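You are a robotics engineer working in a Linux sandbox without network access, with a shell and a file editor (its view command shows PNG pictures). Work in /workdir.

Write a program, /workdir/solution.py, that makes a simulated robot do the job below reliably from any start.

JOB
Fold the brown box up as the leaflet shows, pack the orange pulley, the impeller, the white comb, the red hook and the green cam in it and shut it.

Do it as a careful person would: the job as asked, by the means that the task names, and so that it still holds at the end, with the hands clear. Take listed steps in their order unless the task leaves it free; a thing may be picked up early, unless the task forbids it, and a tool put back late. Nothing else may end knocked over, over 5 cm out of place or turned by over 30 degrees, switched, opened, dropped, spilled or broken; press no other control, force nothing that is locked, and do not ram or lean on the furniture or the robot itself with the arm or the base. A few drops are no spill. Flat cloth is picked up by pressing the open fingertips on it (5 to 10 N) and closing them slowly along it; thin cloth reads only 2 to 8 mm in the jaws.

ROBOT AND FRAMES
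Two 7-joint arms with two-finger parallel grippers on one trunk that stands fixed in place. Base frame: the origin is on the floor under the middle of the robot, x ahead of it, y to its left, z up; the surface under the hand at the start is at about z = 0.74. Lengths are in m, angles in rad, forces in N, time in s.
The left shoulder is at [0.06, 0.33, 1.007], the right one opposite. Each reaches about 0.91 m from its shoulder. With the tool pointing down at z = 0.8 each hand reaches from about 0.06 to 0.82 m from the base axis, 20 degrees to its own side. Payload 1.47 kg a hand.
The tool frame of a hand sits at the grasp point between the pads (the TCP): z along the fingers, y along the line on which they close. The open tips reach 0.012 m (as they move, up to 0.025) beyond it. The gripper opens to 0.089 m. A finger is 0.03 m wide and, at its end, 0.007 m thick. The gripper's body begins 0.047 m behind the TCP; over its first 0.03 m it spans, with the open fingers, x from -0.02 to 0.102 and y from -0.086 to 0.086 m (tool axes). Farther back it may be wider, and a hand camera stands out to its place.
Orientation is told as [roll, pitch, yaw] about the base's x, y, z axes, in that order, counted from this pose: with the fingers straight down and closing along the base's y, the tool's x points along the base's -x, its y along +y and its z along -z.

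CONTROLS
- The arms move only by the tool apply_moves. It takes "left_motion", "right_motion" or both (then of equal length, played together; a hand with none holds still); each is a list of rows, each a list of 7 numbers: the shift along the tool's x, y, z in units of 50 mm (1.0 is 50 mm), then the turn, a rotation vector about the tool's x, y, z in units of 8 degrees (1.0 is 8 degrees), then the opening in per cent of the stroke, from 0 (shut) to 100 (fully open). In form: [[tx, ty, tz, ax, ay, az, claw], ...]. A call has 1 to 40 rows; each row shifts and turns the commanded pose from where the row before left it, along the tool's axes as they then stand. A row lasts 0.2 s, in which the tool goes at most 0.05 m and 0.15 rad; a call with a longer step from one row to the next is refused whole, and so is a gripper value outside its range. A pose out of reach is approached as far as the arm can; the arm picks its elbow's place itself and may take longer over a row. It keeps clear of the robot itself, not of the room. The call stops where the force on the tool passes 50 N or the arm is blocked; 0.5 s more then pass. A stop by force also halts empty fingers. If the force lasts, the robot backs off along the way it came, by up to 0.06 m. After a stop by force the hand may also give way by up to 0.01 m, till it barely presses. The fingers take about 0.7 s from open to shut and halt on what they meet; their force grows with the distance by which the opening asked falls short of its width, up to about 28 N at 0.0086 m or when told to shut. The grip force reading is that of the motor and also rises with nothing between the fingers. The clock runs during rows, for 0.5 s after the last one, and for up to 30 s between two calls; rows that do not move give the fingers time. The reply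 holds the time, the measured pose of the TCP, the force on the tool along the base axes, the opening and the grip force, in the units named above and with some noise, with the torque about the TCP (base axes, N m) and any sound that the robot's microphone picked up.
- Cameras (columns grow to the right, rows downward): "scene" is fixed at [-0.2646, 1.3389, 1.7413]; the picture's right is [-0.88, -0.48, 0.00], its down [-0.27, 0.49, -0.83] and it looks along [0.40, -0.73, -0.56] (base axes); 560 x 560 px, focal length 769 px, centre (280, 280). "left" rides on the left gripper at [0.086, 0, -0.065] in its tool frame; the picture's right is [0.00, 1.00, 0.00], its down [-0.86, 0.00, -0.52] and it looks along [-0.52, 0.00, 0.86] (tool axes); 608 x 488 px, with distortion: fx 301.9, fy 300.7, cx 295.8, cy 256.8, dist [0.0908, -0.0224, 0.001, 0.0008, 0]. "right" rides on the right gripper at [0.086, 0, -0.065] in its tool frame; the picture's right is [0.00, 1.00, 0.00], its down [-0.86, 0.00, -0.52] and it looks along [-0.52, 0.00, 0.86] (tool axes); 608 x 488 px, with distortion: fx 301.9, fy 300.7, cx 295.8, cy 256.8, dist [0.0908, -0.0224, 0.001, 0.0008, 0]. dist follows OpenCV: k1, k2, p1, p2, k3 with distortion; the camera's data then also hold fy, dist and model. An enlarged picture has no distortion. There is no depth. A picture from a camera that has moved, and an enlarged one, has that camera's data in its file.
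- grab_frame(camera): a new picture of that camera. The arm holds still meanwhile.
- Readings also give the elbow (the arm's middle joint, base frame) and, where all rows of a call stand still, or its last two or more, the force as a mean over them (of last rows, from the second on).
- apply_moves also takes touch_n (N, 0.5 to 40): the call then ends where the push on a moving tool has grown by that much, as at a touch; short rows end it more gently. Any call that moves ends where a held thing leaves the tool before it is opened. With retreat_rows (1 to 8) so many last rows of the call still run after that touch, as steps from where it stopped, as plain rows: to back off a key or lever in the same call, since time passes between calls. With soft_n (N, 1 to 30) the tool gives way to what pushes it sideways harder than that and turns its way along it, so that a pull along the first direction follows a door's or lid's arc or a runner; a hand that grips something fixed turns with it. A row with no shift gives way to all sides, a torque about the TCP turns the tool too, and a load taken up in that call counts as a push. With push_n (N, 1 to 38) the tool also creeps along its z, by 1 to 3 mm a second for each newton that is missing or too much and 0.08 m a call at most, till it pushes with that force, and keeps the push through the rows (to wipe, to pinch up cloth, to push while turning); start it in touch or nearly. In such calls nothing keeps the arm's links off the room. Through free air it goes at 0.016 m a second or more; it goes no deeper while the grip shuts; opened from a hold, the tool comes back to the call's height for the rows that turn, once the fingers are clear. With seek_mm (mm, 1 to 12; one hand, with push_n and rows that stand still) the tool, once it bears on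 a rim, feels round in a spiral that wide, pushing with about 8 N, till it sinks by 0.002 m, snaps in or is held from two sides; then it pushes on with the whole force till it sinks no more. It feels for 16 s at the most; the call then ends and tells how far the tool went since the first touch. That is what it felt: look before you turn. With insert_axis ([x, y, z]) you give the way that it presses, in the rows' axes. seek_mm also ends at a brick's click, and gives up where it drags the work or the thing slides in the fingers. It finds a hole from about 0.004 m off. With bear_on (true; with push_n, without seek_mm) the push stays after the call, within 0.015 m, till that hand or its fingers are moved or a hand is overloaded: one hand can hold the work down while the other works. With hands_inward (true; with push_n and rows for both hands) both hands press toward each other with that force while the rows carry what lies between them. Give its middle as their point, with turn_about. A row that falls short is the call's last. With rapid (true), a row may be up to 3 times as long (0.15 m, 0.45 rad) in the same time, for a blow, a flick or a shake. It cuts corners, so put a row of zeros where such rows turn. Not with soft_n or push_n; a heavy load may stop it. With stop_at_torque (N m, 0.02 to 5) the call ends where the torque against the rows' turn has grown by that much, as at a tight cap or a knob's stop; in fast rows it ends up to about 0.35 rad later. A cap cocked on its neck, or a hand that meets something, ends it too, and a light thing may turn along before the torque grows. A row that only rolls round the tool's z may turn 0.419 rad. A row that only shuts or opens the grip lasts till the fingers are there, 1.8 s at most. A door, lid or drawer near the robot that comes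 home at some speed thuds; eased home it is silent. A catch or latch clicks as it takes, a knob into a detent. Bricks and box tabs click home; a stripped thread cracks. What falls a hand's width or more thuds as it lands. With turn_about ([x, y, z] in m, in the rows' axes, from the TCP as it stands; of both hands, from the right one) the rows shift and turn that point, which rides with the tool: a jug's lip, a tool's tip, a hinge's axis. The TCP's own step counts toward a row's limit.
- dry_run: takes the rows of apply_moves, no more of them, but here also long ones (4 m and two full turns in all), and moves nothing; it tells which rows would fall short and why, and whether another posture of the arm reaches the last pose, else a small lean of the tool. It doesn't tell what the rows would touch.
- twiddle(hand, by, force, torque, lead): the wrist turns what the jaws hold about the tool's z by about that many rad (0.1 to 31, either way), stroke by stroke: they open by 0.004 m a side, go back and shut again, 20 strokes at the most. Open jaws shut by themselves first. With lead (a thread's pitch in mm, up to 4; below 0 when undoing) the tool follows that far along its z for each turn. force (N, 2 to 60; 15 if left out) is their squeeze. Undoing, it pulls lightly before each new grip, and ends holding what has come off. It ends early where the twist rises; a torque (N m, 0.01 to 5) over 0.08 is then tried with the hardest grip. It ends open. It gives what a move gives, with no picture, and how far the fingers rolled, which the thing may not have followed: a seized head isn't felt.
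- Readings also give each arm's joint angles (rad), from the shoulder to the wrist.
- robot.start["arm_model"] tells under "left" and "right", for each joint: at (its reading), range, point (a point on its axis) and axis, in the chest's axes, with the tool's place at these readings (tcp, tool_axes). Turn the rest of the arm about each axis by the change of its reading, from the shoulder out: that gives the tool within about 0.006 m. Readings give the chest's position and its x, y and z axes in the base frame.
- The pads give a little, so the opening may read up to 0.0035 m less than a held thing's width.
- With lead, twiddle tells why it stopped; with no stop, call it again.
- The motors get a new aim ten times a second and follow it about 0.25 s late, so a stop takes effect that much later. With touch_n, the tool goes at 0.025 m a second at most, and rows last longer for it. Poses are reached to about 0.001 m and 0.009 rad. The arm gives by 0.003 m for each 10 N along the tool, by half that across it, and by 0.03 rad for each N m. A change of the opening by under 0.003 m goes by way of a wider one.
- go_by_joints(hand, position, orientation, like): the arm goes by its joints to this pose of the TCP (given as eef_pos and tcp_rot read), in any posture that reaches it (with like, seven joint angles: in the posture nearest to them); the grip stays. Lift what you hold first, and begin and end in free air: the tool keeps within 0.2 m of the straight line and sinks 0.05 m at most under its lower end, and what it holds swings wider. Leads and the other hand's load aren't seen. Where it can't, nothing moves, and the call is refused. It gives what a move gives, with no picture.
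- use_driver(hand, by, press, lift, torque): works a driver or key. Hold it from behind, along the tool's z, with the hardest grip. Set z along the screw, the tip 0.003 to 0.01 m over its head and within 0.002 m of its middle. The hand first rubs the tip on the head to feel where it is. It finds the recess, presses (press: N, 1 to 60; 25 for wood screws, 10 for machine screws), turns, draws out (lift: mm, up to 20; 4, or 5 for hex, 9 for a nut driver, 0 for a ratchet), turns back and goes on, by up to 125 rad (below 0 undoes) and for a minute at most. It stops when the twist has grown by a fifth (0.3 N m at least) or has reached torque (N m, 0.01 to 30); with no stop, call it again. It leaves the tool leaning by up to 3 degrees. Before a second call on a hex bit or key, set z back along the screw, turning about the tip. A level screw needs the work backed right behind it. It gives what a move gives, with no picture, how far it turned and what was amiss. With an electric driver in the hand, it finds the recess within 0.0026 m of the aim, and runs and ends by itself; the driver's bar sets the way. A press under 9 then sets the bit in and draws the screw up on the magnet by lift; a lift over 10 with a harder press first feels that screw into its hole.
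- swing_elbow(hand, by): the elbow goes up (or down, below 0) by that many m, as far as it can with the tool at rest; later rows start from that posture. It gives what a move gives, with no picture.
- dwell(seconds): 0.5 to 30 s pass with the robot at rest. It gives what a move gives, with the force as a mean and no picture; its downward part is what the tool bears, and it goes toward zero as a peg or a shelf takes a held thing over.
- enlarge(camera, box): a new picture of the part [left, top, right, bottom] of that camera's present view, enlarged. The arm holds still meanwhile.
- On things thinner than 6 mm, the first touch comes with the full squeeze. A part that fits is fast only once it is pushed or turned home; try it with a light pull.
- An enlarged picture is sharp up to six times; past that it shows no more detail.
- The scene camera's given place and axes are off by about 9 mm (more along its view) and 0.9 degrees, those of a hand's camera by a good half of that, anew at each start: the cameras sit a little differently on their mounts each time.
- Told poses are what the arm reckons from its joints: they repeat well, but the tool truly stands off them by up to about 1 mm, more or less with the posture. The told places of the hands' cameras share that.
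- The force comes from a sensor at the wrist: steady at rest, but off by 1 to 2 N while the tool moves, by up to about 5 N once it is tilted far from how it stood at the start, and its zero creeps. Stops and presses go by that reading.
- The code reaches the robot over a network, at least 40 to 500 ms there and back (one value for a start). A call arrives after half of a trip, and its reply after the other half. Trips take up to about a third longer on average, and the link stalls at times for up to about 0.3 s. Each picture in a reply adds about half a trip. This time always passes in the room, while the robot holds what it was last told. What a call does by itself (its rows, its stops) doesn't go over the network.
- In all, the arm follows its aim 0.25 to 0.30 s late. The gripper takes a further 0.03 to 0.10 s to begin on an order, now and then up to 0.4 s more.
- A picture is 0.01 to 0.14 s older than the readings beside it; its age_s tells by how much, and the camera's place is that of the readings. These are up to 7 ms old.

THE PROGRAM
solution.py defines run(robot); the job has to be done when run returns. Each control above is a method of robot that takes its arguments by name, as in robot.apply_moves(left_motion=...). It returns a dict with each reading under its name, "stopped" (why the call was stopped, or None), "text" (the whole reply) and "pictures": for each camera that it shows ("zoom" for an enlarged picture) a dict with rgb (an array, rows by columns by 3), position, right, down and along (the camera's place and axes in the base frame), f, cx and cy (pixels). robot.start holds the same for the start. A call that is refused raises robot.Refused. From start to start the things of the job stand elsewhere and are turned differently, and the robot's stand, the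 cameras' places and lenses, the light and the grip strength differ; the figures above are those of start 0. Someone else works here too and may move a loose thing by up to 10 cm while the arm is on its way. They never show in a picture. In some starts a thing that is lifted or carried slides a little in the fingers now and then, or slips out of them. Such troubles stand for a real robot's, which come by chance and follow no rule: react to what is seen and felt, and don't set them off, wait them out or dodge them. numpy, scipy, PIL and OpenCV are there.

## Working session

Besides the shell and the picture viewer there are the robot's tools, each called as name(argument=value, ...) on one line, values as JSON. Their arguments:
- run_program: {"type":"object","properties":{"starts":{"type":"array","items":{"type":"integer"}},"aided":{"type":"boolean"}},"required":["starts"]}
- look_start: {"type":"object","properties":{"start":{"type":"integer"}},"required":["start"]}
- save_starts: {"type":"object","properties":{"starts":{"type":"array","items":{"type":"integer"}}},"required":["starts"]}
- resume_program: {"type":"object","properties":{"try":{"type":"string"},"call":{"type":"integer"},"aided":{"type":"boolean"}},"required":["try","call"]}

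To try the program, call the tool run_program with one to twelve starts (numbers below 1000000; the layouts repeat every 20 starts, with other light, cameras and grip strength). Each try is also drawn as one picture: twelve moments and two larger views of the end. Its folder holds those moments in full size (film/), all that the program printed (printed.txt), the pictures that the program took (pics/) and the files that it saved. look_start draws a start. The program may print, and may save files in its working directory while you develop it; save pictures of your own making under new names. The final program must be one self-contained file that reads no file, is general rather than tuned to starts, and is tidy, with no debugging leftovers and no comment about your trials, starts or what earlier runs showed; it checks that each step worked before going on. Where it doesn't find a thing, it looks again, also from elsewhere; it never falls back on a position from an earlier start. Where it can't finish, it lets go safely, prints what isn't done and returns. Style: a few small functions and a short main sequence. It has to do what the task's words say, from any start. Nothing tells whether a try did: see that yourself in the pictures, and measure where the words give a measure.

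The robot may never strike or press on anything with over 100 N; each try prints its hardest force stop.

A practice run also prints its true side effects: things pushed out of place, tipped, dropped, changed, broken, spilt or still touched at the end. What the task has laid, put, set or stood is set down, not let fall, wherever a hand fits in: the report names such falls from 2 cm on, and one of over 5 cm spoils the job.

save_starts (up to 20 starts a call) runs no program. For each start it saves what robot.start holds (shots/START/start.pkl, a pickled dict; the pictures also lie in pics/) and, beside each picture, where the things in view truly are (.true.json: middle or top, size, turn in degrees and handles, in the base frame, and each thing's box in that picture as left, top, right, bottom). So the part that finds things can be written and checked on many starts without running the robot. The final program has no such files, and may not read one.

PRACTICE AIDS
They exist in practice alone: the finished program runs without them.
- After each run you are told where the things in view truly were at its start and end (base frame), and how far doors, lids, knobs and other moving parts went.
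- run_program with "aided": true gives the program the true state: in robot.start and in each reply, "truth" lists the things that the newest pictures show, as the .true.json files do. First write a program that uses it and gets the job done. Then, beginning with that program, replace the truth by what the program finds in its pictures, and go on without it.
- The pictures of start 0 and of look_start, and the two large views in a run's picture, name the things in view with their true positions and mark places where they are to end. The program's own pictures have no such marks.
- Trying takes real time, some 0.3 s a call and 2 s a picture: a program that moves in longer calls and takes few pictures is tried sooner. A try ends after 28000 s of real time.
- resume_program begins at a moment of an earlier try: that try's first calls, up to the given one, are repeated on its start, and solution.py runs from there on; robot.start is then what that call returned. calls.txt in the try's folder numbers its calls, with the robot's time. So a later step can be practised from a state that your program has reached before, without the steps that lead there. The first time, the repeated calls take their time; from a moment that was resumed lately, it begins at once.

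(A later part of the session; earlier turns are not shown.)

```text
truly, at the start (base frame, m): brown box middle [0.429, 0.127, 0.741], turned 30.0 degrees; orange pulley middle [0.463, -0.165, 0.748], turned 146.0 degrees; brown box inside top [0.428, 0.129, 0.743], turned 30.0 degrees; impeller middle [0.67, -0.076, 0.748], turned -18.0 degrees; white comb middle [0.633, -0.15, 0.748], turned 113.0 degrees; red hook middle [0.38, -0.111, 0.748], turned -6.0 degrees; green cam middle [0.677, 0.068, 0.748], turned -29.0 degrees; yellow plug middle [0.534, -0.276, 0.745], turned -90.0 degrees; yellow plug middle [0.534, -0.324, 0.745], turned -90.0 degrees; yellow lead middle [0.424, -0.3, 0.743]; red plug middle [0.534, -0.391, 0.745], turned -90.0 degrees; brown box back wall middle [0.374, 0.221, 0.741], turned to -0.0 degrees (shut 90.0, open 0.0); brown box inner wall middle [0.514, -0.018, 0.741], turned to -0.0 degrees (shut 90.0, open 0.0); brown box right side middle [0.527, 0.184, 0.741], turned to -0.0 degrees (shut 90.0, open 0.0); brown box right back ear middle [0.472, 0.277, 0.741], turned to 0.0 degrees (shut 90.0, open 0.0); brown box wall top middle [0.499, 0.008, 0.741], turned to -0.0 degrees (shut 90.0, open 0.0)
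truly, at the end (base frame, m): brown box back wall middle [0.456, 0.137, 0.768], turned to 89.9 degrees (shut 90.0, open 0.0); brown box wall top middle [0.457, -0.023, 0.795], turned to 82.1 degrees (shut 90.0, open 0.0); brown box lid middle [0.456, 0.061, 0.791], turned to 92.6 degrees (shut 90.0, open 0.0); brown box front wall middle [0.457, -0.026, 0.768], turned to 89.5 degrees (shut 90.0, open 0.0); brown box inner wall middle [0.457, -0.019, 0.769], turned to 97.1 degrees (shut 90.0, open 0.0); brown box left lid wing middle [0.376, 0.058, 0.771], turned to 96.1 degrees (shut 90.0, open 0.0); brown box right lid wing middle [0.536, 0.059, 0.771], turned to 96.0 degrees (shut 90.0, open 0.0); brown box left side middle [0.369, 0.055, 0.768], turned to 89.5 degrees (shut 90.0, open 0.0); brown box right side middle [0.543, 0.056, 0.768], turned to 89.5 degrees (shut 90.0, open 0.0); yellow plug middle [0.534, -0.276, 0.745], turned -90.0 degrees; yellow lead middle [0.424, -0.3, 0.743]; yellow plug middle [0.534, -0.324, 0.745], turned -90.0 degrees; red plug middle [0.534, -0.391, 0.745], turned -90.0 degrees; red lead middle [0.425, -0.415, 0.743]; red plug middle [0.534, -0.439, 0.745], turned -90.0 degrees; box leaflet middle [0.837, 0.049, 0.873], turned -87.0 degrees
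truly, parts that move: brown box back wall turns from 90 (shut) to 0 (open) degrees: -0 at the start, -1.2 to 90.9 on the way, 89.9 at the end; brown box inner wall turns from 90 (shut) to 0 (open) degrees: -0 at the start, -0 to 109.7 on the way, 97.1 at the end; brown box right side turns from 90 (shut) to 0 (open) degrees: -0 at the start, -0 to 145.5 on the way, 89.5 at the end; brown box right back ear turns from 90 (shut) to 0 (open) degrees: 0 at the start, -25.1 to 152.2 on the way, 89.6 at the end; brown box wall top turns from 90 (shut) to 0 (open) degrees: -0 at the start, -0.3 to 97.2 on the way, 82.1 at the end; brown box left side turns from 90 (shut) to 0 (open) degrees: 0 at the start, 0 to 146.8 on the way, 89.5 at the end; brown box front wall turns from 90 (shut) to 0 (open) degrees: -0 at the start, -0 to 90.8 on the way, 89.5 at the end; brown box left back ear turns from 90 (shut) to 0 (open) degrees: 0 at the start, -27.9 to 154.4 on the way, 89.6 at the end
Snag: the white comb isn't gripped
The box is folded, packed and shut.

start 317: the program ran to its end; ended at 833 s after 364 calls; force stops 0; side effects: none; picture: runs/092_start317/film.png
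truly, at the start (base frame, m): brown box middle [0.333, 0.153, 0.741], turned 7.0 degrees; orange pulley middle [0.263, -0.148, 0.748], turned -100.0 degrees; brown box inside top [0.333, 0.154, 0.743], turned 7.0 degrees; impeller middle [0.36, -0.155, 0.748], turned -105.0 degrees; white comb middle [0.594, -0.063, 0.748], turned 89.0 degrees; red hook middle [0.526, -0.02, 0.748], turned -10.0 degrees; green cam middle [0.589, 0.069, 0.748], turned -61.0 degrees; brown box right side middle [0.446, 0.167, 0.741], turned to -0.0 degrees (shut 90.0, open 0.0); yellow plug middle [0.434, -0.226, 0.745], turned -90.0 degrees; brown box right front ear middle [0.459, 0.06, 0.741], turned to -0.0 degrees (shut 90.0, open 0.0); yellow plug middle [0.434, -0.274, 0.745], turned -90.0 degrees; brown box right back ear middle [0.432, 0.273, 0.741], turned to 0.0 degrees (shut 90.0, open 0.0); brown box front wall middle [0.347, 0.045, 0.741], turned to -0.0 degrees (shut 90.0, open 0.0); yellow lead middle [0.324, -0.25, 0.743]; brown box wall top middle [0.35, 0.016, 0.741], turned to -0.0 degrees (shut 90.0, open 0.0); brown box back wall middle [0.32, 0.26, 0.741], turned to -0.0 degrees (shut 90.0, open 0.0)
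truly, at the end (base frame, m): brown box middle [0.377, 0.134, 0.741], turned 0.0 degrees; brown box back wall middle [0.377, 0.216, 0.768], turned to 88.8 degrees (shut 90.0, open 0.0); brown box wall top middle [0.377, 0.056, 0.795], turned to 83.6 degrees (shut 90.0, open 0.0); brown box lid middle [0.377, 0.14, 0.791], turned to 93.6 degrees (shut 90.0, open 0.0); brown box front wall middle [0.377, 0.052, 0.768], turned to 89.5 degrees (shut 90.0, open 0.0); brown box inner wall middle [0.377, 0.059, 0.769], turned to 95.5 degrees (shut 90.0, open 0.0); brown box left lid wing middle [0.297, 0.138, 0.771], turned to 95.1 degrees (shut 90.0, open 0.0); brown box right lid wing middle [0.457, 0.138, 0.771], turned to 94.9 degrees (shut 90.0, open 0.0); brown box left side middle [0.29, 0.134, 0.768], turned to 89.6 degrees (shut 90.0, open 0.0); brown box right side middle [0.464, 0.134, 0.768], turned to 89.6 degrees (shut 90.0, open 0.0); yellow plug middle [0.434, -0.226, 0.745], turned -90.0 degrees; yellow lead middle [0.324, -0.25, 0.743]; yellow plug middle [0.434, -0.274, 0.745], turned -90.0 degrees; red plug middle [0.434, -0.341, 0.745], turned -90.0 degrees; red lead middle [0.325, -0.365, 0.743]; box leaflet middle [0.759, 0.229, 0.873], turned -85.0 degrees
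truly, parts that move: brown box right side turns from 90 (shut) to 0 (open) degrees: -0 at the start, -0 to 145.7 on the way, 89.6 at the end; brown box right front ear turns from 90 (shut) to 0 (open) degrees: -0 at the start, -25.8 to 151.9 on the way, 89.6 at the end; brown box right back ear turns from 90 (shut) to 0 (open) degrees: 0 at the start, -25.8 to 155.1 on the way, 89.5 at the end; brown box front wall turns from 90 (shut) to 0 (open) degrees: -0 at the start, -0 to 91.2 on the way, 89.5 at the end; brown box wall top turns from 90 (shut) to 0 (open) degrees: -0 at the start, -0.3 to 98.5 on the way, 83.6 at the end; brown box back wall turns from 90 (shut) to 0 (open) degrees: -0 at the start, -0.6 to 90.9 on the way, 88.8 at the end; brown box inner wall turns from 90 (shut) to 0 (open) degrees: -0 at the start, -0 to 109.2 on the way, 95.5 at the end; brown box right lid wing turns from 90 (shut) to 0 (open) degrees: 0 at the start, 0 to 163.7 on the way, 94.9 at the end
The box is folded, packed and shut.

start 320: the program ran to its end; ended at 851 s after 349 calls; force stops 0; side effects: none; picture: runs/092_start320/film.png
truly, at the start (base frame, m): brown box middle [0.451, 0.135, 0.741], turned 33.0 degrees; orange pulley middle [0.684, -0.104, 0.748], turned -110.0 degrees; brown box inside top [0.45, 0.136, 0.743], turned 33.0 degrees; impeller middle [0.348, -0.099, 0.748], turned -176.0 degrees; white comb middle [0.577, -0.171, 0.748], turned 38.0 degrees; red hook middle [0.481, -0.138, 0.748], turned -45.0 degrees; green cam middle [0.654, -0.028, 0.748], turned -107.0 degrees; brown box back wall middle [0.391, 0.225, 0.741], turned to -0.0 degrees (shut 90.0, open 0.0); brown box right side middle [0.545, 0.197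, 0.741], turned to -0.0 degrees (shut 90.0, open 0.0); brown box left side middle [0.356, 0.073, 0.741], turned to -0.0 degrees (shut 90.0, open 0.0); yellow lead middle [0.424, -0.3, 0.743]; brown box right back ear middle [0.486, 0.287, 0.741], turned to 0.0 degrees (shut 90.0, open 0.0); brown box left back ear middle [0.297, 0.163, 0.741], turned to 0.0 degrees (shut 90.0, open 0.0); yellow plug middle [0.534, -0.276, 0.745], turned -90.0 degrees; brown box front wall middle [0.51, 0.045, 0.741], turned to -0.0 degrees (shut 90.0, open 0.0); brown box left front ear middle [0.416, -0.017, 0.741], turned to -0.0 degrees (shut 90.0, open 0.0)
truly, at the end (base frame, m): brown box middle [0.454, 0.057, 0.741], turned 0.0 degrees; brown box back wall middle [0.454, 0.138, 0.768], turned to 89.9 degrees (shut 90.0, open 0.0); brown box wall top middle [0.455, -0.022, 0.795], turned to 82.4 degrees (shut 90.0, open 0.0); brown box lid middle [0.454, 0.062, 0.791], turned to 92.6 degrees (shut 90.0, open 0.0); brown box front wall middle [0.455, -0.025, 0.768], turned to 89.5 degrees (shut 90.0, open 0.0); brown box inner wall middle [0.455, -0.018, 0.769], turned to 96.8 degrees (shut 90.0, open 0.0); brown box left lid wing middle [0.374, 0.059, 0.771], turned to 96.3 degrees (shut 90.0, open 0.0); brown box right lid wing middle [0.534, 0.06, 0.771], turned to 96.9 degrees (shut 90.0, open 0.0); brown box left side middle [0.368, 0.056, 0.768], turned to 89.5 degrees (shut 90.0, open 0.0); brown box right side middle [0.541, 0.057, 0.768], turned to 89.5 degrees (shut 90.0, open 0.0); yellow plug middle [0.534, -0.276, 0.745], turned -90.0 degrees; yellow lead middle [0.424, -0.3, 0.743]; yellow plug middle [0.534, -0.324, 0.745], turned -90.0 degrees; red plug middle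 [0.534, -0.391, 0.745], turned -90.0 degrees; red lead middle [0.425, -0.415, 0.743]; red plug middle [0.534, -0.439, 0.745], turned -90.0 degrees
truly, parts that move: brown box back wall turns from 90 (shut) to 0 (open) degrees: -0 at the start, -1.2 to 91.1 on the way, 89.9 at the end; brown box right side turns from 90 (shut) to 0 (open) degrees: -0 at the start, -0 to 145 on the way, 89.5 at the end; brown box left side turns from 90 (shut) to 0 (open) degrees: -0 at the start, -0 to 146.2 on the way, 89.5 at the end; brown box right back ear turns from 90 (shut) to 0 (open) degrees: 0 at the start, -23.9 to 153 on the way, 89.6 at the end; brown box left back ear turns from 90 (shut) to 0 (open) degrees: 0 at the start, -27.4 to 153.5 on the way, 89.6 at the end; brown box front wall turns from 90 (shut) to 0 (open) degrees: -0 at the start, -0 to 91 on the way, 89.5 at the end; brown box left front ear turns from 90 (shut) to 0 (open) degrees: -0 at the start, -27.4 to 153.1 on the way, 89.6 at the end; brown box wall top turns from 90 (shut) to 0 (open) degrees: -0 at the start, -0.5 to 98.3 on the way, 82.4 at the end
Snag: a move was cut short
The box is folded, packed and shut.

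start 333: the program ran to its end; ended at 818 s after 351 calls; force stops 0; side effects: none; picture: runs/092_start333/film.png
truly, at the start (base frame, m): brown box middle [0.464, 0.165, 0.741], turned 27.0 degrees; orange pulley middle [0.598, -0.103, 0.748], turned 83.0 degrees; brown box inside top [0.463, 0.167, 0.743], turned 27.0 degrees; impeller middle [0.382, -0.068, 0.748], turned 102.0 degrees; white comb middle [0.715, 0.048, 0.748], turned 169.0 degrees; red hook middle [0.512, -0.07, 0.748], turned -165.0 degrees; green cam middle [0.431, -0.175, 0.748], turned 177.0 degrees; yellow plug middle [0.534, -0.276, 0.745], turned -90.0 degrees; yellow lead middle [0.424, -0.3, 0.743]; yellow plug middle [0.534, -0.324, 0.745], turned -90.0 degrees; red plug middle [0.534, -0.391, 0.745], turned -90.0 degrees; red lead middle [0.425, -0.415, 0.743]; red plug middle [0.534, -0.439, 0.745], turned -90.0 degrees; brown box back wall middle [0.414, 0.261, 0.741], turned to -0.0 degrees (shut 90.0, open 0.0); brown box left side middle [0.363, 0.113, 0.741], turned to -0.0 degrees (shut 90.0, open 0.0); brown box left back ear middle [0.314, 0.209, 0.741], turned to 0.0 degrees (shut 90.0, open 0.0)
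truly, at the end (base frame, m): brown box back wall middle [0.457, 0.144, 0.768], turned to 89.8 degrees (shut 90.0, open 0.0); brown box wall top middle [0.458, -0.016, 0.795], turned to 82.2 degrees (shut 90.0, open 0.0); brown box lid middle [0.458, 0.068, 0.791], turned to 92.6 degrees (shut 90.0, open 0.0); brown box front wall middle [0.458, -0.019, 0.768], turned to 89.5 degrees (shut 90.0, open 0.0); brown box inner wall middle [0.458, -0.012, 0.769], turned to 97.0 degrees (shut 90.0, open 0.0); brown box left lid wing middle [0.377, 0.065, 0.771], turned to 94.8 degrees (shut 90.0, open 0.0); brown box right lid wing middle [0.538, 0.066, 0.771], turned to 95.4 degrees (shut 90.0, open 0.0); brown box left side middle [0.371, 0.062, 0.768], turned to 89.5 degrees (shut 90.0, open 0.0); brown box right side middle [0.544, 0.064, 0.768], turned to 89.5 degrees (shut 90.0, open 0.0); yellow plug middle [0.534, -0.276, 0.745], turned -90.0 degrees; yellow lead middle [0.424, -0.3, 0.743]; yellow plug middle [0.534, -0.324, 0.745], turned -90.0 degrees; red plug middle [0.534, -0.391, 0.745], turned -90.0 degrees; red lead middle [0.425, -0.415, 0.743]; red plug middle [0.534, -0.439, 0.745], turned -90.0 degrees
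truly, parts that move: brown box back wall turns from 90 (shut) to 0 (open) degrees: -0 at the start, -1.3 to 90.9 on the way, 89.8 at the end; brown box left side turns from 90 (shut) to 0 (open) degrees: -0 at the start, -0 to 146.8 on the way, 89.5 at the end; brown box left back ear turns from 90 (shut) to 0 (open) degrees: 0 at the start, -27.9 to 153.7 on the way, 89.6 at the end; brown box right side turns from 90 (shut) to 0 (open) degrees: -0 at the start, -0 to 145.3 on the way, 89.5 at the end; brown box front wall turns from 90 (shut) to 0 (open) degrees: -0 at the start, -0 to 91.6 on the way, 89.5 at the end; brown box right back ear turns from 90 (shut) to 0 (open) degrees: 0 at the start, -24.7 to 152.1 on the way, 89.6 at the end; brown box left front ear turns from 90 (shut) to 0 (open) degrees: -0 at the start, -27.9 to 154.2 on the way, 89.6 at the end; brown box wall top turns from 90 (shut) to 0 (open) degrees: -0 at the start, -0.4 to 97.7 on the way, 82.2 at the end
The box is folded, packed and shut.

start 353: the program ran to its end; ended at 886 s after 353 calls; force stops 0; side effects: none; picture: runs/092_start353/film.png
truly, at the start (base frame, m): brown box middle [0.464, 0.165, 0.741], turned 27.0 degrees; orange pulley middle [0.598, -0.103, 0.748], turned 83.0 degrees; brown box inside top [0.463, 0.167, 0.743], turned 27.0 degrees; impeller middle [0.382, -0.068, 0.748], turned 102.0 degrees; white comb middle [0.715, 0.048, 0.748], turned 169.0 degrees; red hook middle [0.512, -0.07, 0.748], turned -165.0 degrees; green cam middle [0.431, -0.175, 0.748], turned 177.0 degrees; brown box back wall middle [0.414, 0.261, 0.741], turned to -0.0 degrees (shut 90.0, open 0.0); brown box right back ear middle [0.515, 0.312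, 0.741], turned to 0.0 degrees (shut 90.0, open 0.0); brown box right side middle [0.565, 0.217, 0.741], turned to -0.0 degrees (shut 90.0, open 0.0); brown box lid middle [0.367, 0.353, 0.741], turned to -0.0 degrees (shut 90.0, open 0.0); brown box right lid wing middle [0.457, 0.403, 0.741], turned to 0.0 degrees (shut 90.0, open 0.0); brown box left back ear middle [0.314, 0.209, 0.741], turned to 0.0 degrees (shut 90.0, open 0.0); brown box left side middle [0.363, 0.113, 0.741], turned to -0.0 degrees (shut 90.0, open 0.0); brown box front wall middle [0.513, 0.069, 0.741], turned to -0.0 degrees (shut 90.0, open 0.0); brown box right front ear middle [0.614, 0.121, 0.741], turned to -0.0 degrees (shut 90.0, open 0.0)
truly, at the end (base frame, m): brown box middle [0.455, 0.061, 0.741], turned 0.0 degrees; brown box back wall middle [0.454, 0.143, 0.768], turned to 87.8 degrees (shut 90.0, open 0.0); brown box wall top middle [0.455, -0.018, 0.795], turned to 82.5 degrees (shut 90.0, open 0.0); brown box lid middle [0.455, 0.068, 0.792], turned to 94.1 degrees (shut 90.0, open 0.0); brown box front wall middle [0.455, -0.021, 0.768], turned to 89.5 degrees (shut 90.0, open 0.0); brown box inner wall middle [0.455, -0.014, 0.769], turned to 96.7 degrees (shut 90.0, open 0.0); brown box right lid wing middle [0.534, 0.066, 0.772], turned to 96.5 degrees (shut 90.0, open 0.0); brown box left lid wing middle [0.375, 0.065, 0.772], turned to 96.4 degrees (shut 90.0, open 0.0); brown box right side middle [0.541, 0.061, 0.768], turned to 89.6 degrees (shut 90.0, open 0.0); brown box left side middle [0.368, 0.06, 0.768], turned to 89.6 degrees (shut 90.0, open 0.0); yellow plug middle [0.534, -0.276, 0.745], turned -90.0 degrees; yellow lead middle [0.424, -0.3, 0.743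]; yellow plug middle [0.534, -0.324, 0.745], turned -90.0 degrees; red lead middle [0.425, -0.415, 0.743]
truly, parts that move: brown box back wall turns from 90 (shut) to 0 (open) degrees: -0 at the start, -1.1 to 91 on the way, 87.8 at the end; brown box right back ear turns from 90 (shut) to 0 (open) degrees: 0 at the start, -25.9 to 152.5 on the way, 89.5 at the end; brown box right side turns from 90 (shut) to 0 (open) degrees: -0 at the start, -0 to 145.7 on the way, 89.6 at the end; brown box lid turns from 90 (shut) to 0 (open) degrees: -0 at the start, -0.3 to 94.1 on the way, 94.1 at the end; brown box right lid wing turns from 90 (shut) to 0 (open) degrees: 0 at the start, 0 to 166.1 on the way, 96.5 at the end; brown box left back ear turns from 90 (shut) to 0 (open) degrees: 0 at the start, -27.9 to 152.6 on the way, 89.5 at the end; brown box left side turns from 90 (shut) to 0 (open) degrees: -0 at the start, -0 to 146.8 on the way, 89.6 at the end; brown box front wall turns from 90 (shut) to 0 (open) degrees: -0 at the start, -0 to 91.2 on the way, 89.5 at the end
The box is folded, packed and shut.

start 399: the program ran to its end; ended at 848 s after 392 calls; force stops 0; side effects: none; picture: runs/092_start399/film.png
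truly, at the start (base frame, m): brown box middle [0.44, 0.177, 0.741], turned 5.0 degrees; orange pulley middle [0.309, -0.096, 0.748], turned -147.0 degrees; brown box inside top [0.44, 0.179, 0.743], turned 5.0 degrees; impeller middle [0.587, -0.146, 0.748], turned -70.0 degrees; white comb middle [0.474, -0.047, 0.748], turned 5.0 degrees; red hook middle [0.395, -0.082, 0.748], turned 52.0 degrees; green cam middle [0.461, -0.102, 0.748], turned -176.0 degrees; brown box front wall middle [0.449, 0.069, 0.741], turned to -0.0 degrees (shut 90.0, open 0.0); yellow plug middle [0.484, -0.226, 0.745], turned -90.0 degrees; brown box wall top middle [0.452, 0.039, 0.741], turned to -0.0 degrees (shut 90.0, open 0.0); yellow plug middle [0.484, -0.274, 0.745], turned -90.0 degrees; brown box inner wall middle [0.455, 0.01, 0.741], turned to -0.0 degrees (shut 90.0, open 0.0); brown box right side middle [0.552, 0.187, 0.741], turned to -0.0 degrees (shut 90.0, open 0.0); brown box left side middle [0.327, 0.167, 0.741], turned to -0.0 degrees (shut 90.0, open 0.0); brown box right front ear middle [0.562, 0.08, 0.741], turned to -0.0 degrees (shut 90.0, open 0.0); brown box left front ear middle [0.337, 0.06, 0.741], turned to -0.0 degrees (shut 90.0, open 0.0)
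truly, at the end (base frame, m): brown box wall top middle [0.404, 0.024, 0.795], turned to 82.1 degrees (shut 90.0, open 0.0); brown box front wall middle [0.404, 0.021, 0.768], turned to 89.5 degrees (shut 90.0, open 0.0); brown box inner wall middle [0.404, 0.028, 0.769], turned to 97.1 degrees (shut 90.0, open 0.0); yellow plug middle [0.484, -0.226, 0.745], turned -90.0 degrees; yellow lead middle [0.374, -0.25, 0.743]; brown box lid middle [0.404, 0.108, 0.792], turned to 92.9 degrees (shut 90.0, open 0.0); yellow plug middle [0.484, -0.274, 0.745], turned -90.0 degrees; brown box back wall middle [0.404, 0.184, 0.768], turned to 89.3 degrees (shut 90.0, open 0.0); brown box left lid wing middle [0.324, 0.105, 0.771], turned to 96.2 degrees (shut 90.0, open 0.0); brown box right lid wing middle [0.485, 0.106, 0.771], turned to 93.8 degrees (shut 90.0, open 0.0); brown box left side middle [0.317, 0.102, 0.768], turned to 89.5 degrees (shut 90.0, open 0.0); brown box right side middle [0.491, 0.103, 0.768], turned to 89.5 degrees (shut 90.0, open 0.0); red plug middle [0.484, -0.341, 0.745], turned -90.0 degrees; red lead middle [0.375, -0.365, 0.743]; red plug middle [0.484, -0.389, 0.745], turned -90.0 degrees; box leaflet middle [0.733, 0.229, 0.873], turned -78.0 degrees
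truly, parts that move: brown box front wall turns from 90 (shut) to 0 (open) degrees: -0 at the start, -0 to 91 on the way, 89.5 at the end; brown box wall top turns from 90 (shut) to 0 (open) degrees: -0 at the start, -0.2 to 97.5 on the way, 82.1 at the end; brown box inner wall turns from 90 (shut) to 0 (open) degrees: -0 at the start, -0 to 107.2 on the way, 97.1 at the end; brown box right side turns from 90 (shut) to 0 (open) degrees: -0 at the start, -0 to 144.8 on the way, 89.5 at the end; brown box left side turns from 90 (shut) to 0 (open) degrees: -0 at the start, -0 to 146.2 on the way, 89.5 at the end; brown box right front ear turns from 90 (shut) to 0 (open) degrees: -0 at the start, -23.2 to 153 on the way, 89.6 at the end; brown box left front ear turns from 90 (shut) to 0 (open) degrees: -0 at the start, -27.5 to 152.2 on the way, 89.6 at the end; brown box back wall turns from 90 (shut) to 0 (open) degrees: -0 at the start, -1 to 91.2 on the way, 89.3 at the end
Snag: the orange pulley isn't gripped
The box is folded, packed and shut.
```

```bash
cd /workdir && python3 - <<'EOF'
import glob, os
from PIL import Image, ImageDraw
starts=[301,303,305,308,311,313,315,317,320,333,353,399]
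for idx,name in ((-2,'contents'),(-1,'lid')):
    W=Image.new('RGB',(4*456,3*366))
    for i,s in enumerate(starts):
        ps=sorted(glob.glob(f'runs/092_start{s}/pics/*_left.png'))
        im=Image.open(ps[idx]).convert('RGB').resize((456,366))
        ImageDraw.Draw(im).text((5,5),f'{s} {os.path.basename(ps[idx])} n={len(ps)}',fill=(255,255,0))
        W.paste(im,((i%4)*456,(i//4)*366))
    W.save(f'pics/092_{name}.png')
EOF
ls runs/092_start313; head -5 runs/092_start313/calls.txt
```

```text
calls.txt
film
film.png
pics
printed.txt
solution.py
1 1.4 s apply_moves
2 3.1 s go_by_joints
3 3.3 s grab_frame
4 4.7 s go_by_joints
5 4.9 s grab_frame
```

View /workdir/pics/092_contents.png

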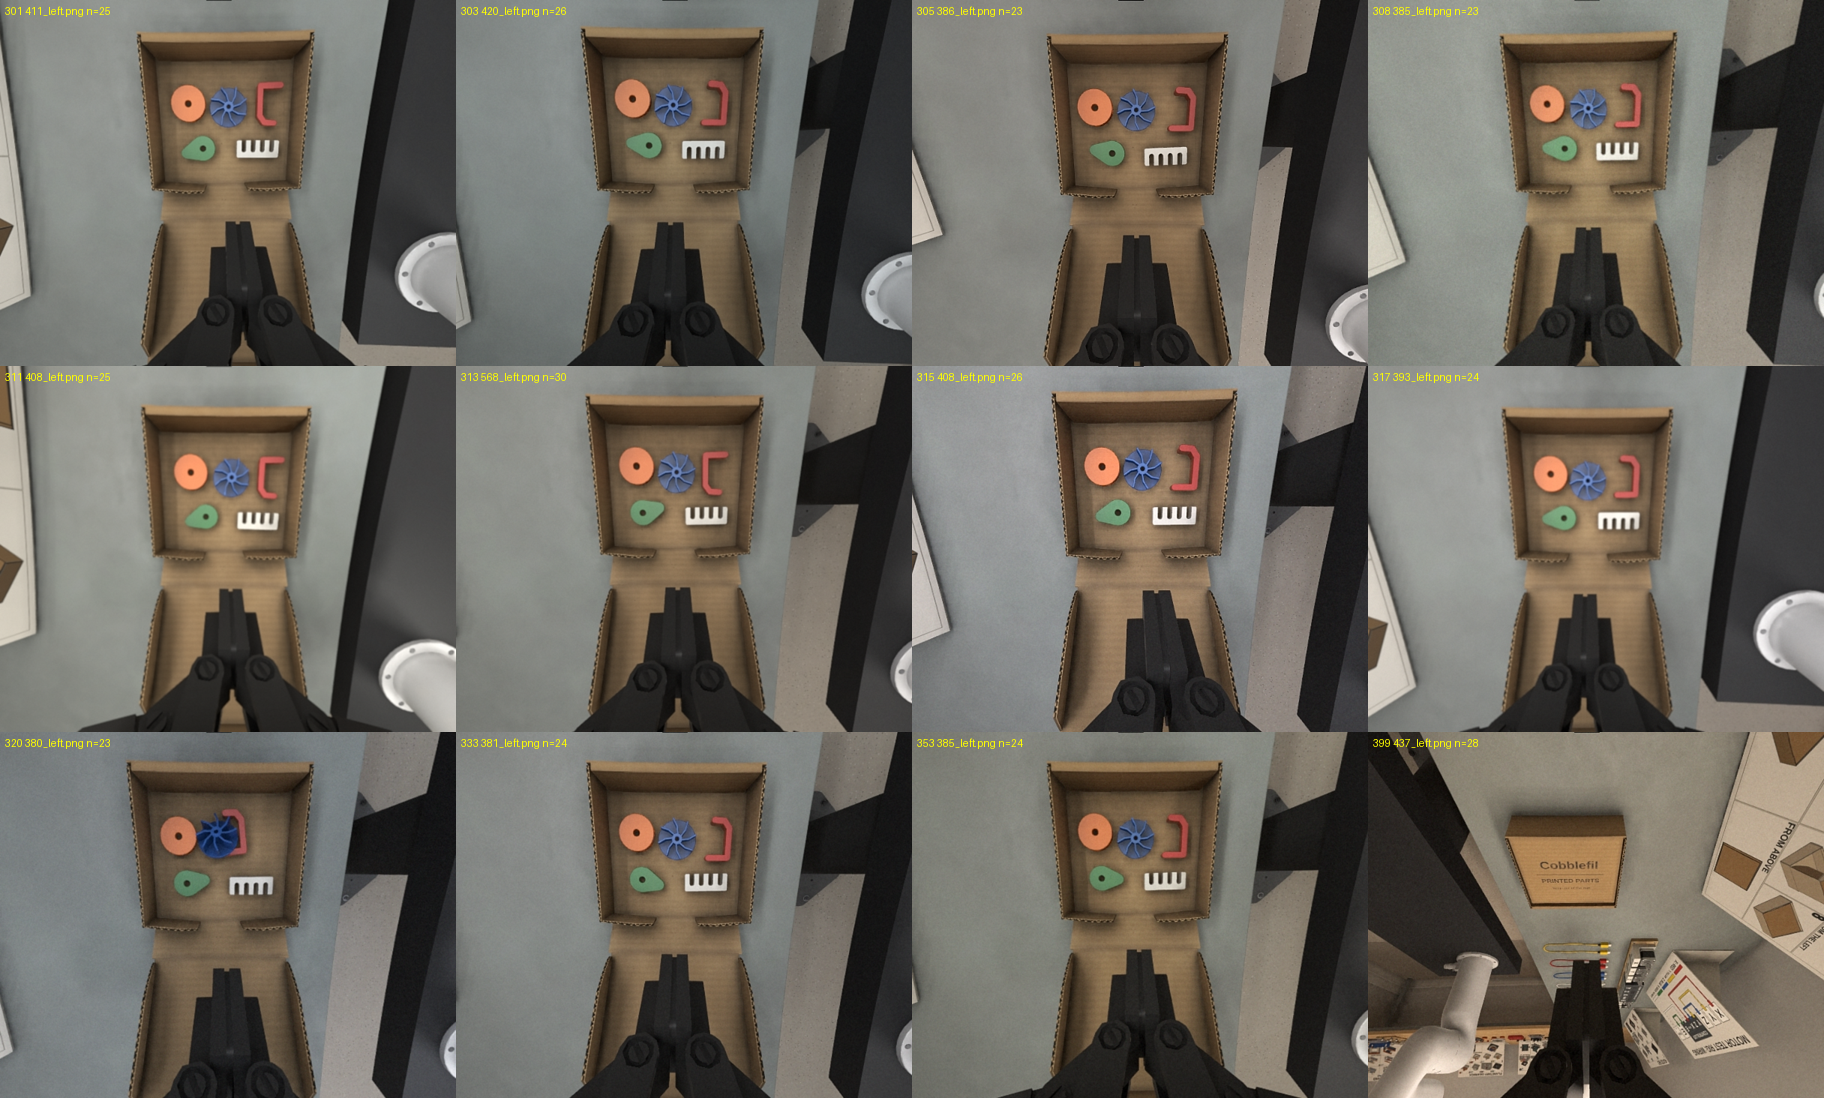

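View /workdir/pics/092_lid.png

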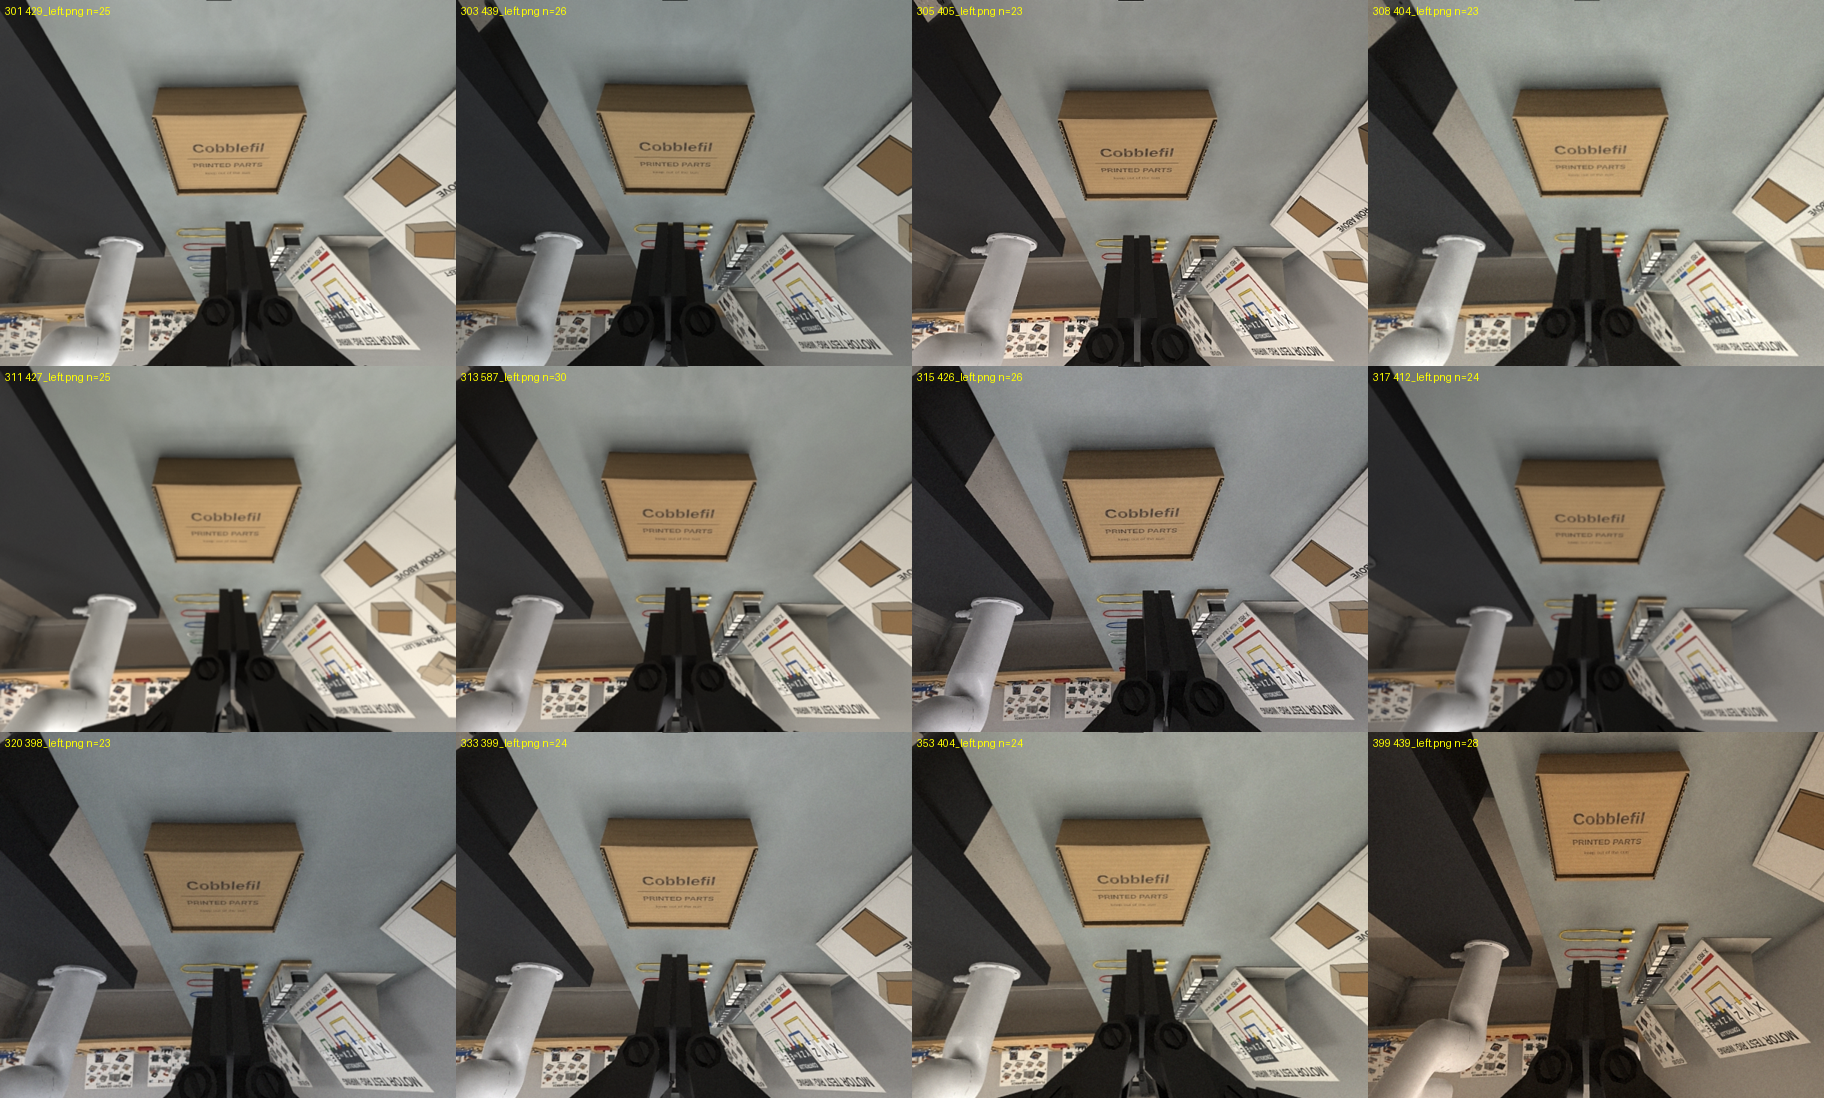

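```bash
cd /workdir && cat mont.py | head -30; ls runs/092_start399/pics | grep png | tail -8; ls runs/092_start313/pics | grep png | tr '\n' ' '; echo; ls runs/092_start333/pics | grep png | tr '\n' ' '; echo;  ls runs/092_start320/pics | grep png | tr '\n' ' '; grep -v -E "^[0-9]+ [0-9.]+ s (apply_moves|go_by_joints|grab_frame)$" runs/092_start320/calls.txt | head -30
```

```text
import sys,glob
from PIL import Image, ImageDraw
import os
# usage: mont.py out cols size files...
out,cols,size=sys.argv[1],int(sys.argv[2]),int(sys.argv[3]); fs=sys.argv[4:]
ims=[Image.open(f).convert('RGB') for f in fs]
ims=[im.resize((size,int(size*im.height/im.width)),Image.LANCZOS) for im in ims]
h=max(i.height for i in ims); rows=-(-len(ims)//cols)
W=Image.new('RGB',(cols*size,rows*h))
for i,im in enumerate(ims):
    ImageDraw.Draw(im).text((3,3),os.path.basename(fs[i]),fill=(255,255,0)); W.paste(im,((i%cols)*size,(i//cols)*h))
W.save(out)
384_left.png
390_right.png
396_right.png
412_left.png
417_left.png
435_left.png
437_left.png
439_left.png
000_left.png 000_right.png 000_scene.png 003_right.png 005_left.png 008_left.png 010_left.png 013_right.png 016_right.png 040_left.png 061_left.png 084_left.png 106_left.png 129_left.png 151_left.png 198_left.png 221_left.png 244_left.png 267_left.png 314_left.png 356_left.png 366_left.png 384_left.png 402_left.png 421_left.png 439_left.png 448_left.png 454_right.png 461_right.png 476_left.png 482_left.png 498_left.png 504_right.png 519_left.png 525_right.png 541_left.png 547_right.png 563_left.png 568_left.png 587_left.png 
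000_left.png 000_right.png 000_scene.png 003_right.png 005_left.png 008_left.png 010_left.png 013_right.png 016_right.png 039_left.png 063_left.png 085_left.png 108_left.png 129_left.png 171_left.png 182_left.png 201_left.png 219_left.png 238_left.png 256_left.png 266_left.png 272_right.png 288_left.png 294_left.png 310_left.png 316_right.png 332_left.png 338_right.png 354_left.png 360_right.png 376_left.png 381_left.png 399_left.png 
000_left.png 000_right.png 000_scene.png 003_right.png 005_left.png 008_left.png 010_left.png 013_right.png 016_right.png 042_left.png 065_left.png 086_left.png 110_left.png 132_left.png 172_left.png 183_left.png 201_left.png 220_left.png 239_left.png 257_left.png 267_left.png 273_right.png 287_left.png 293_right.png 309_left.png 315_right.png 331_left.png 337_right.png 353_left.png 359_right.png 375_left.png 380_left.png 398_left.png 
```

```bash
cd /workdir && P=runs/092_start313/pics; python3 mont.py pics/m1.png 4 456 $P/{106,129,151,198,221,244,267,314,356,366,384,402}_left.png; P=runs/092_start399/pics; Q=runs/092_start320/pics; python3 mont.py pics/m2.png 4 456 $P/{417,435,437,439}_left.png $Q/267_left.png $Q/273_right.png $Q/287_left.png $Q/353_left.png
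```

```text
(no output)
```

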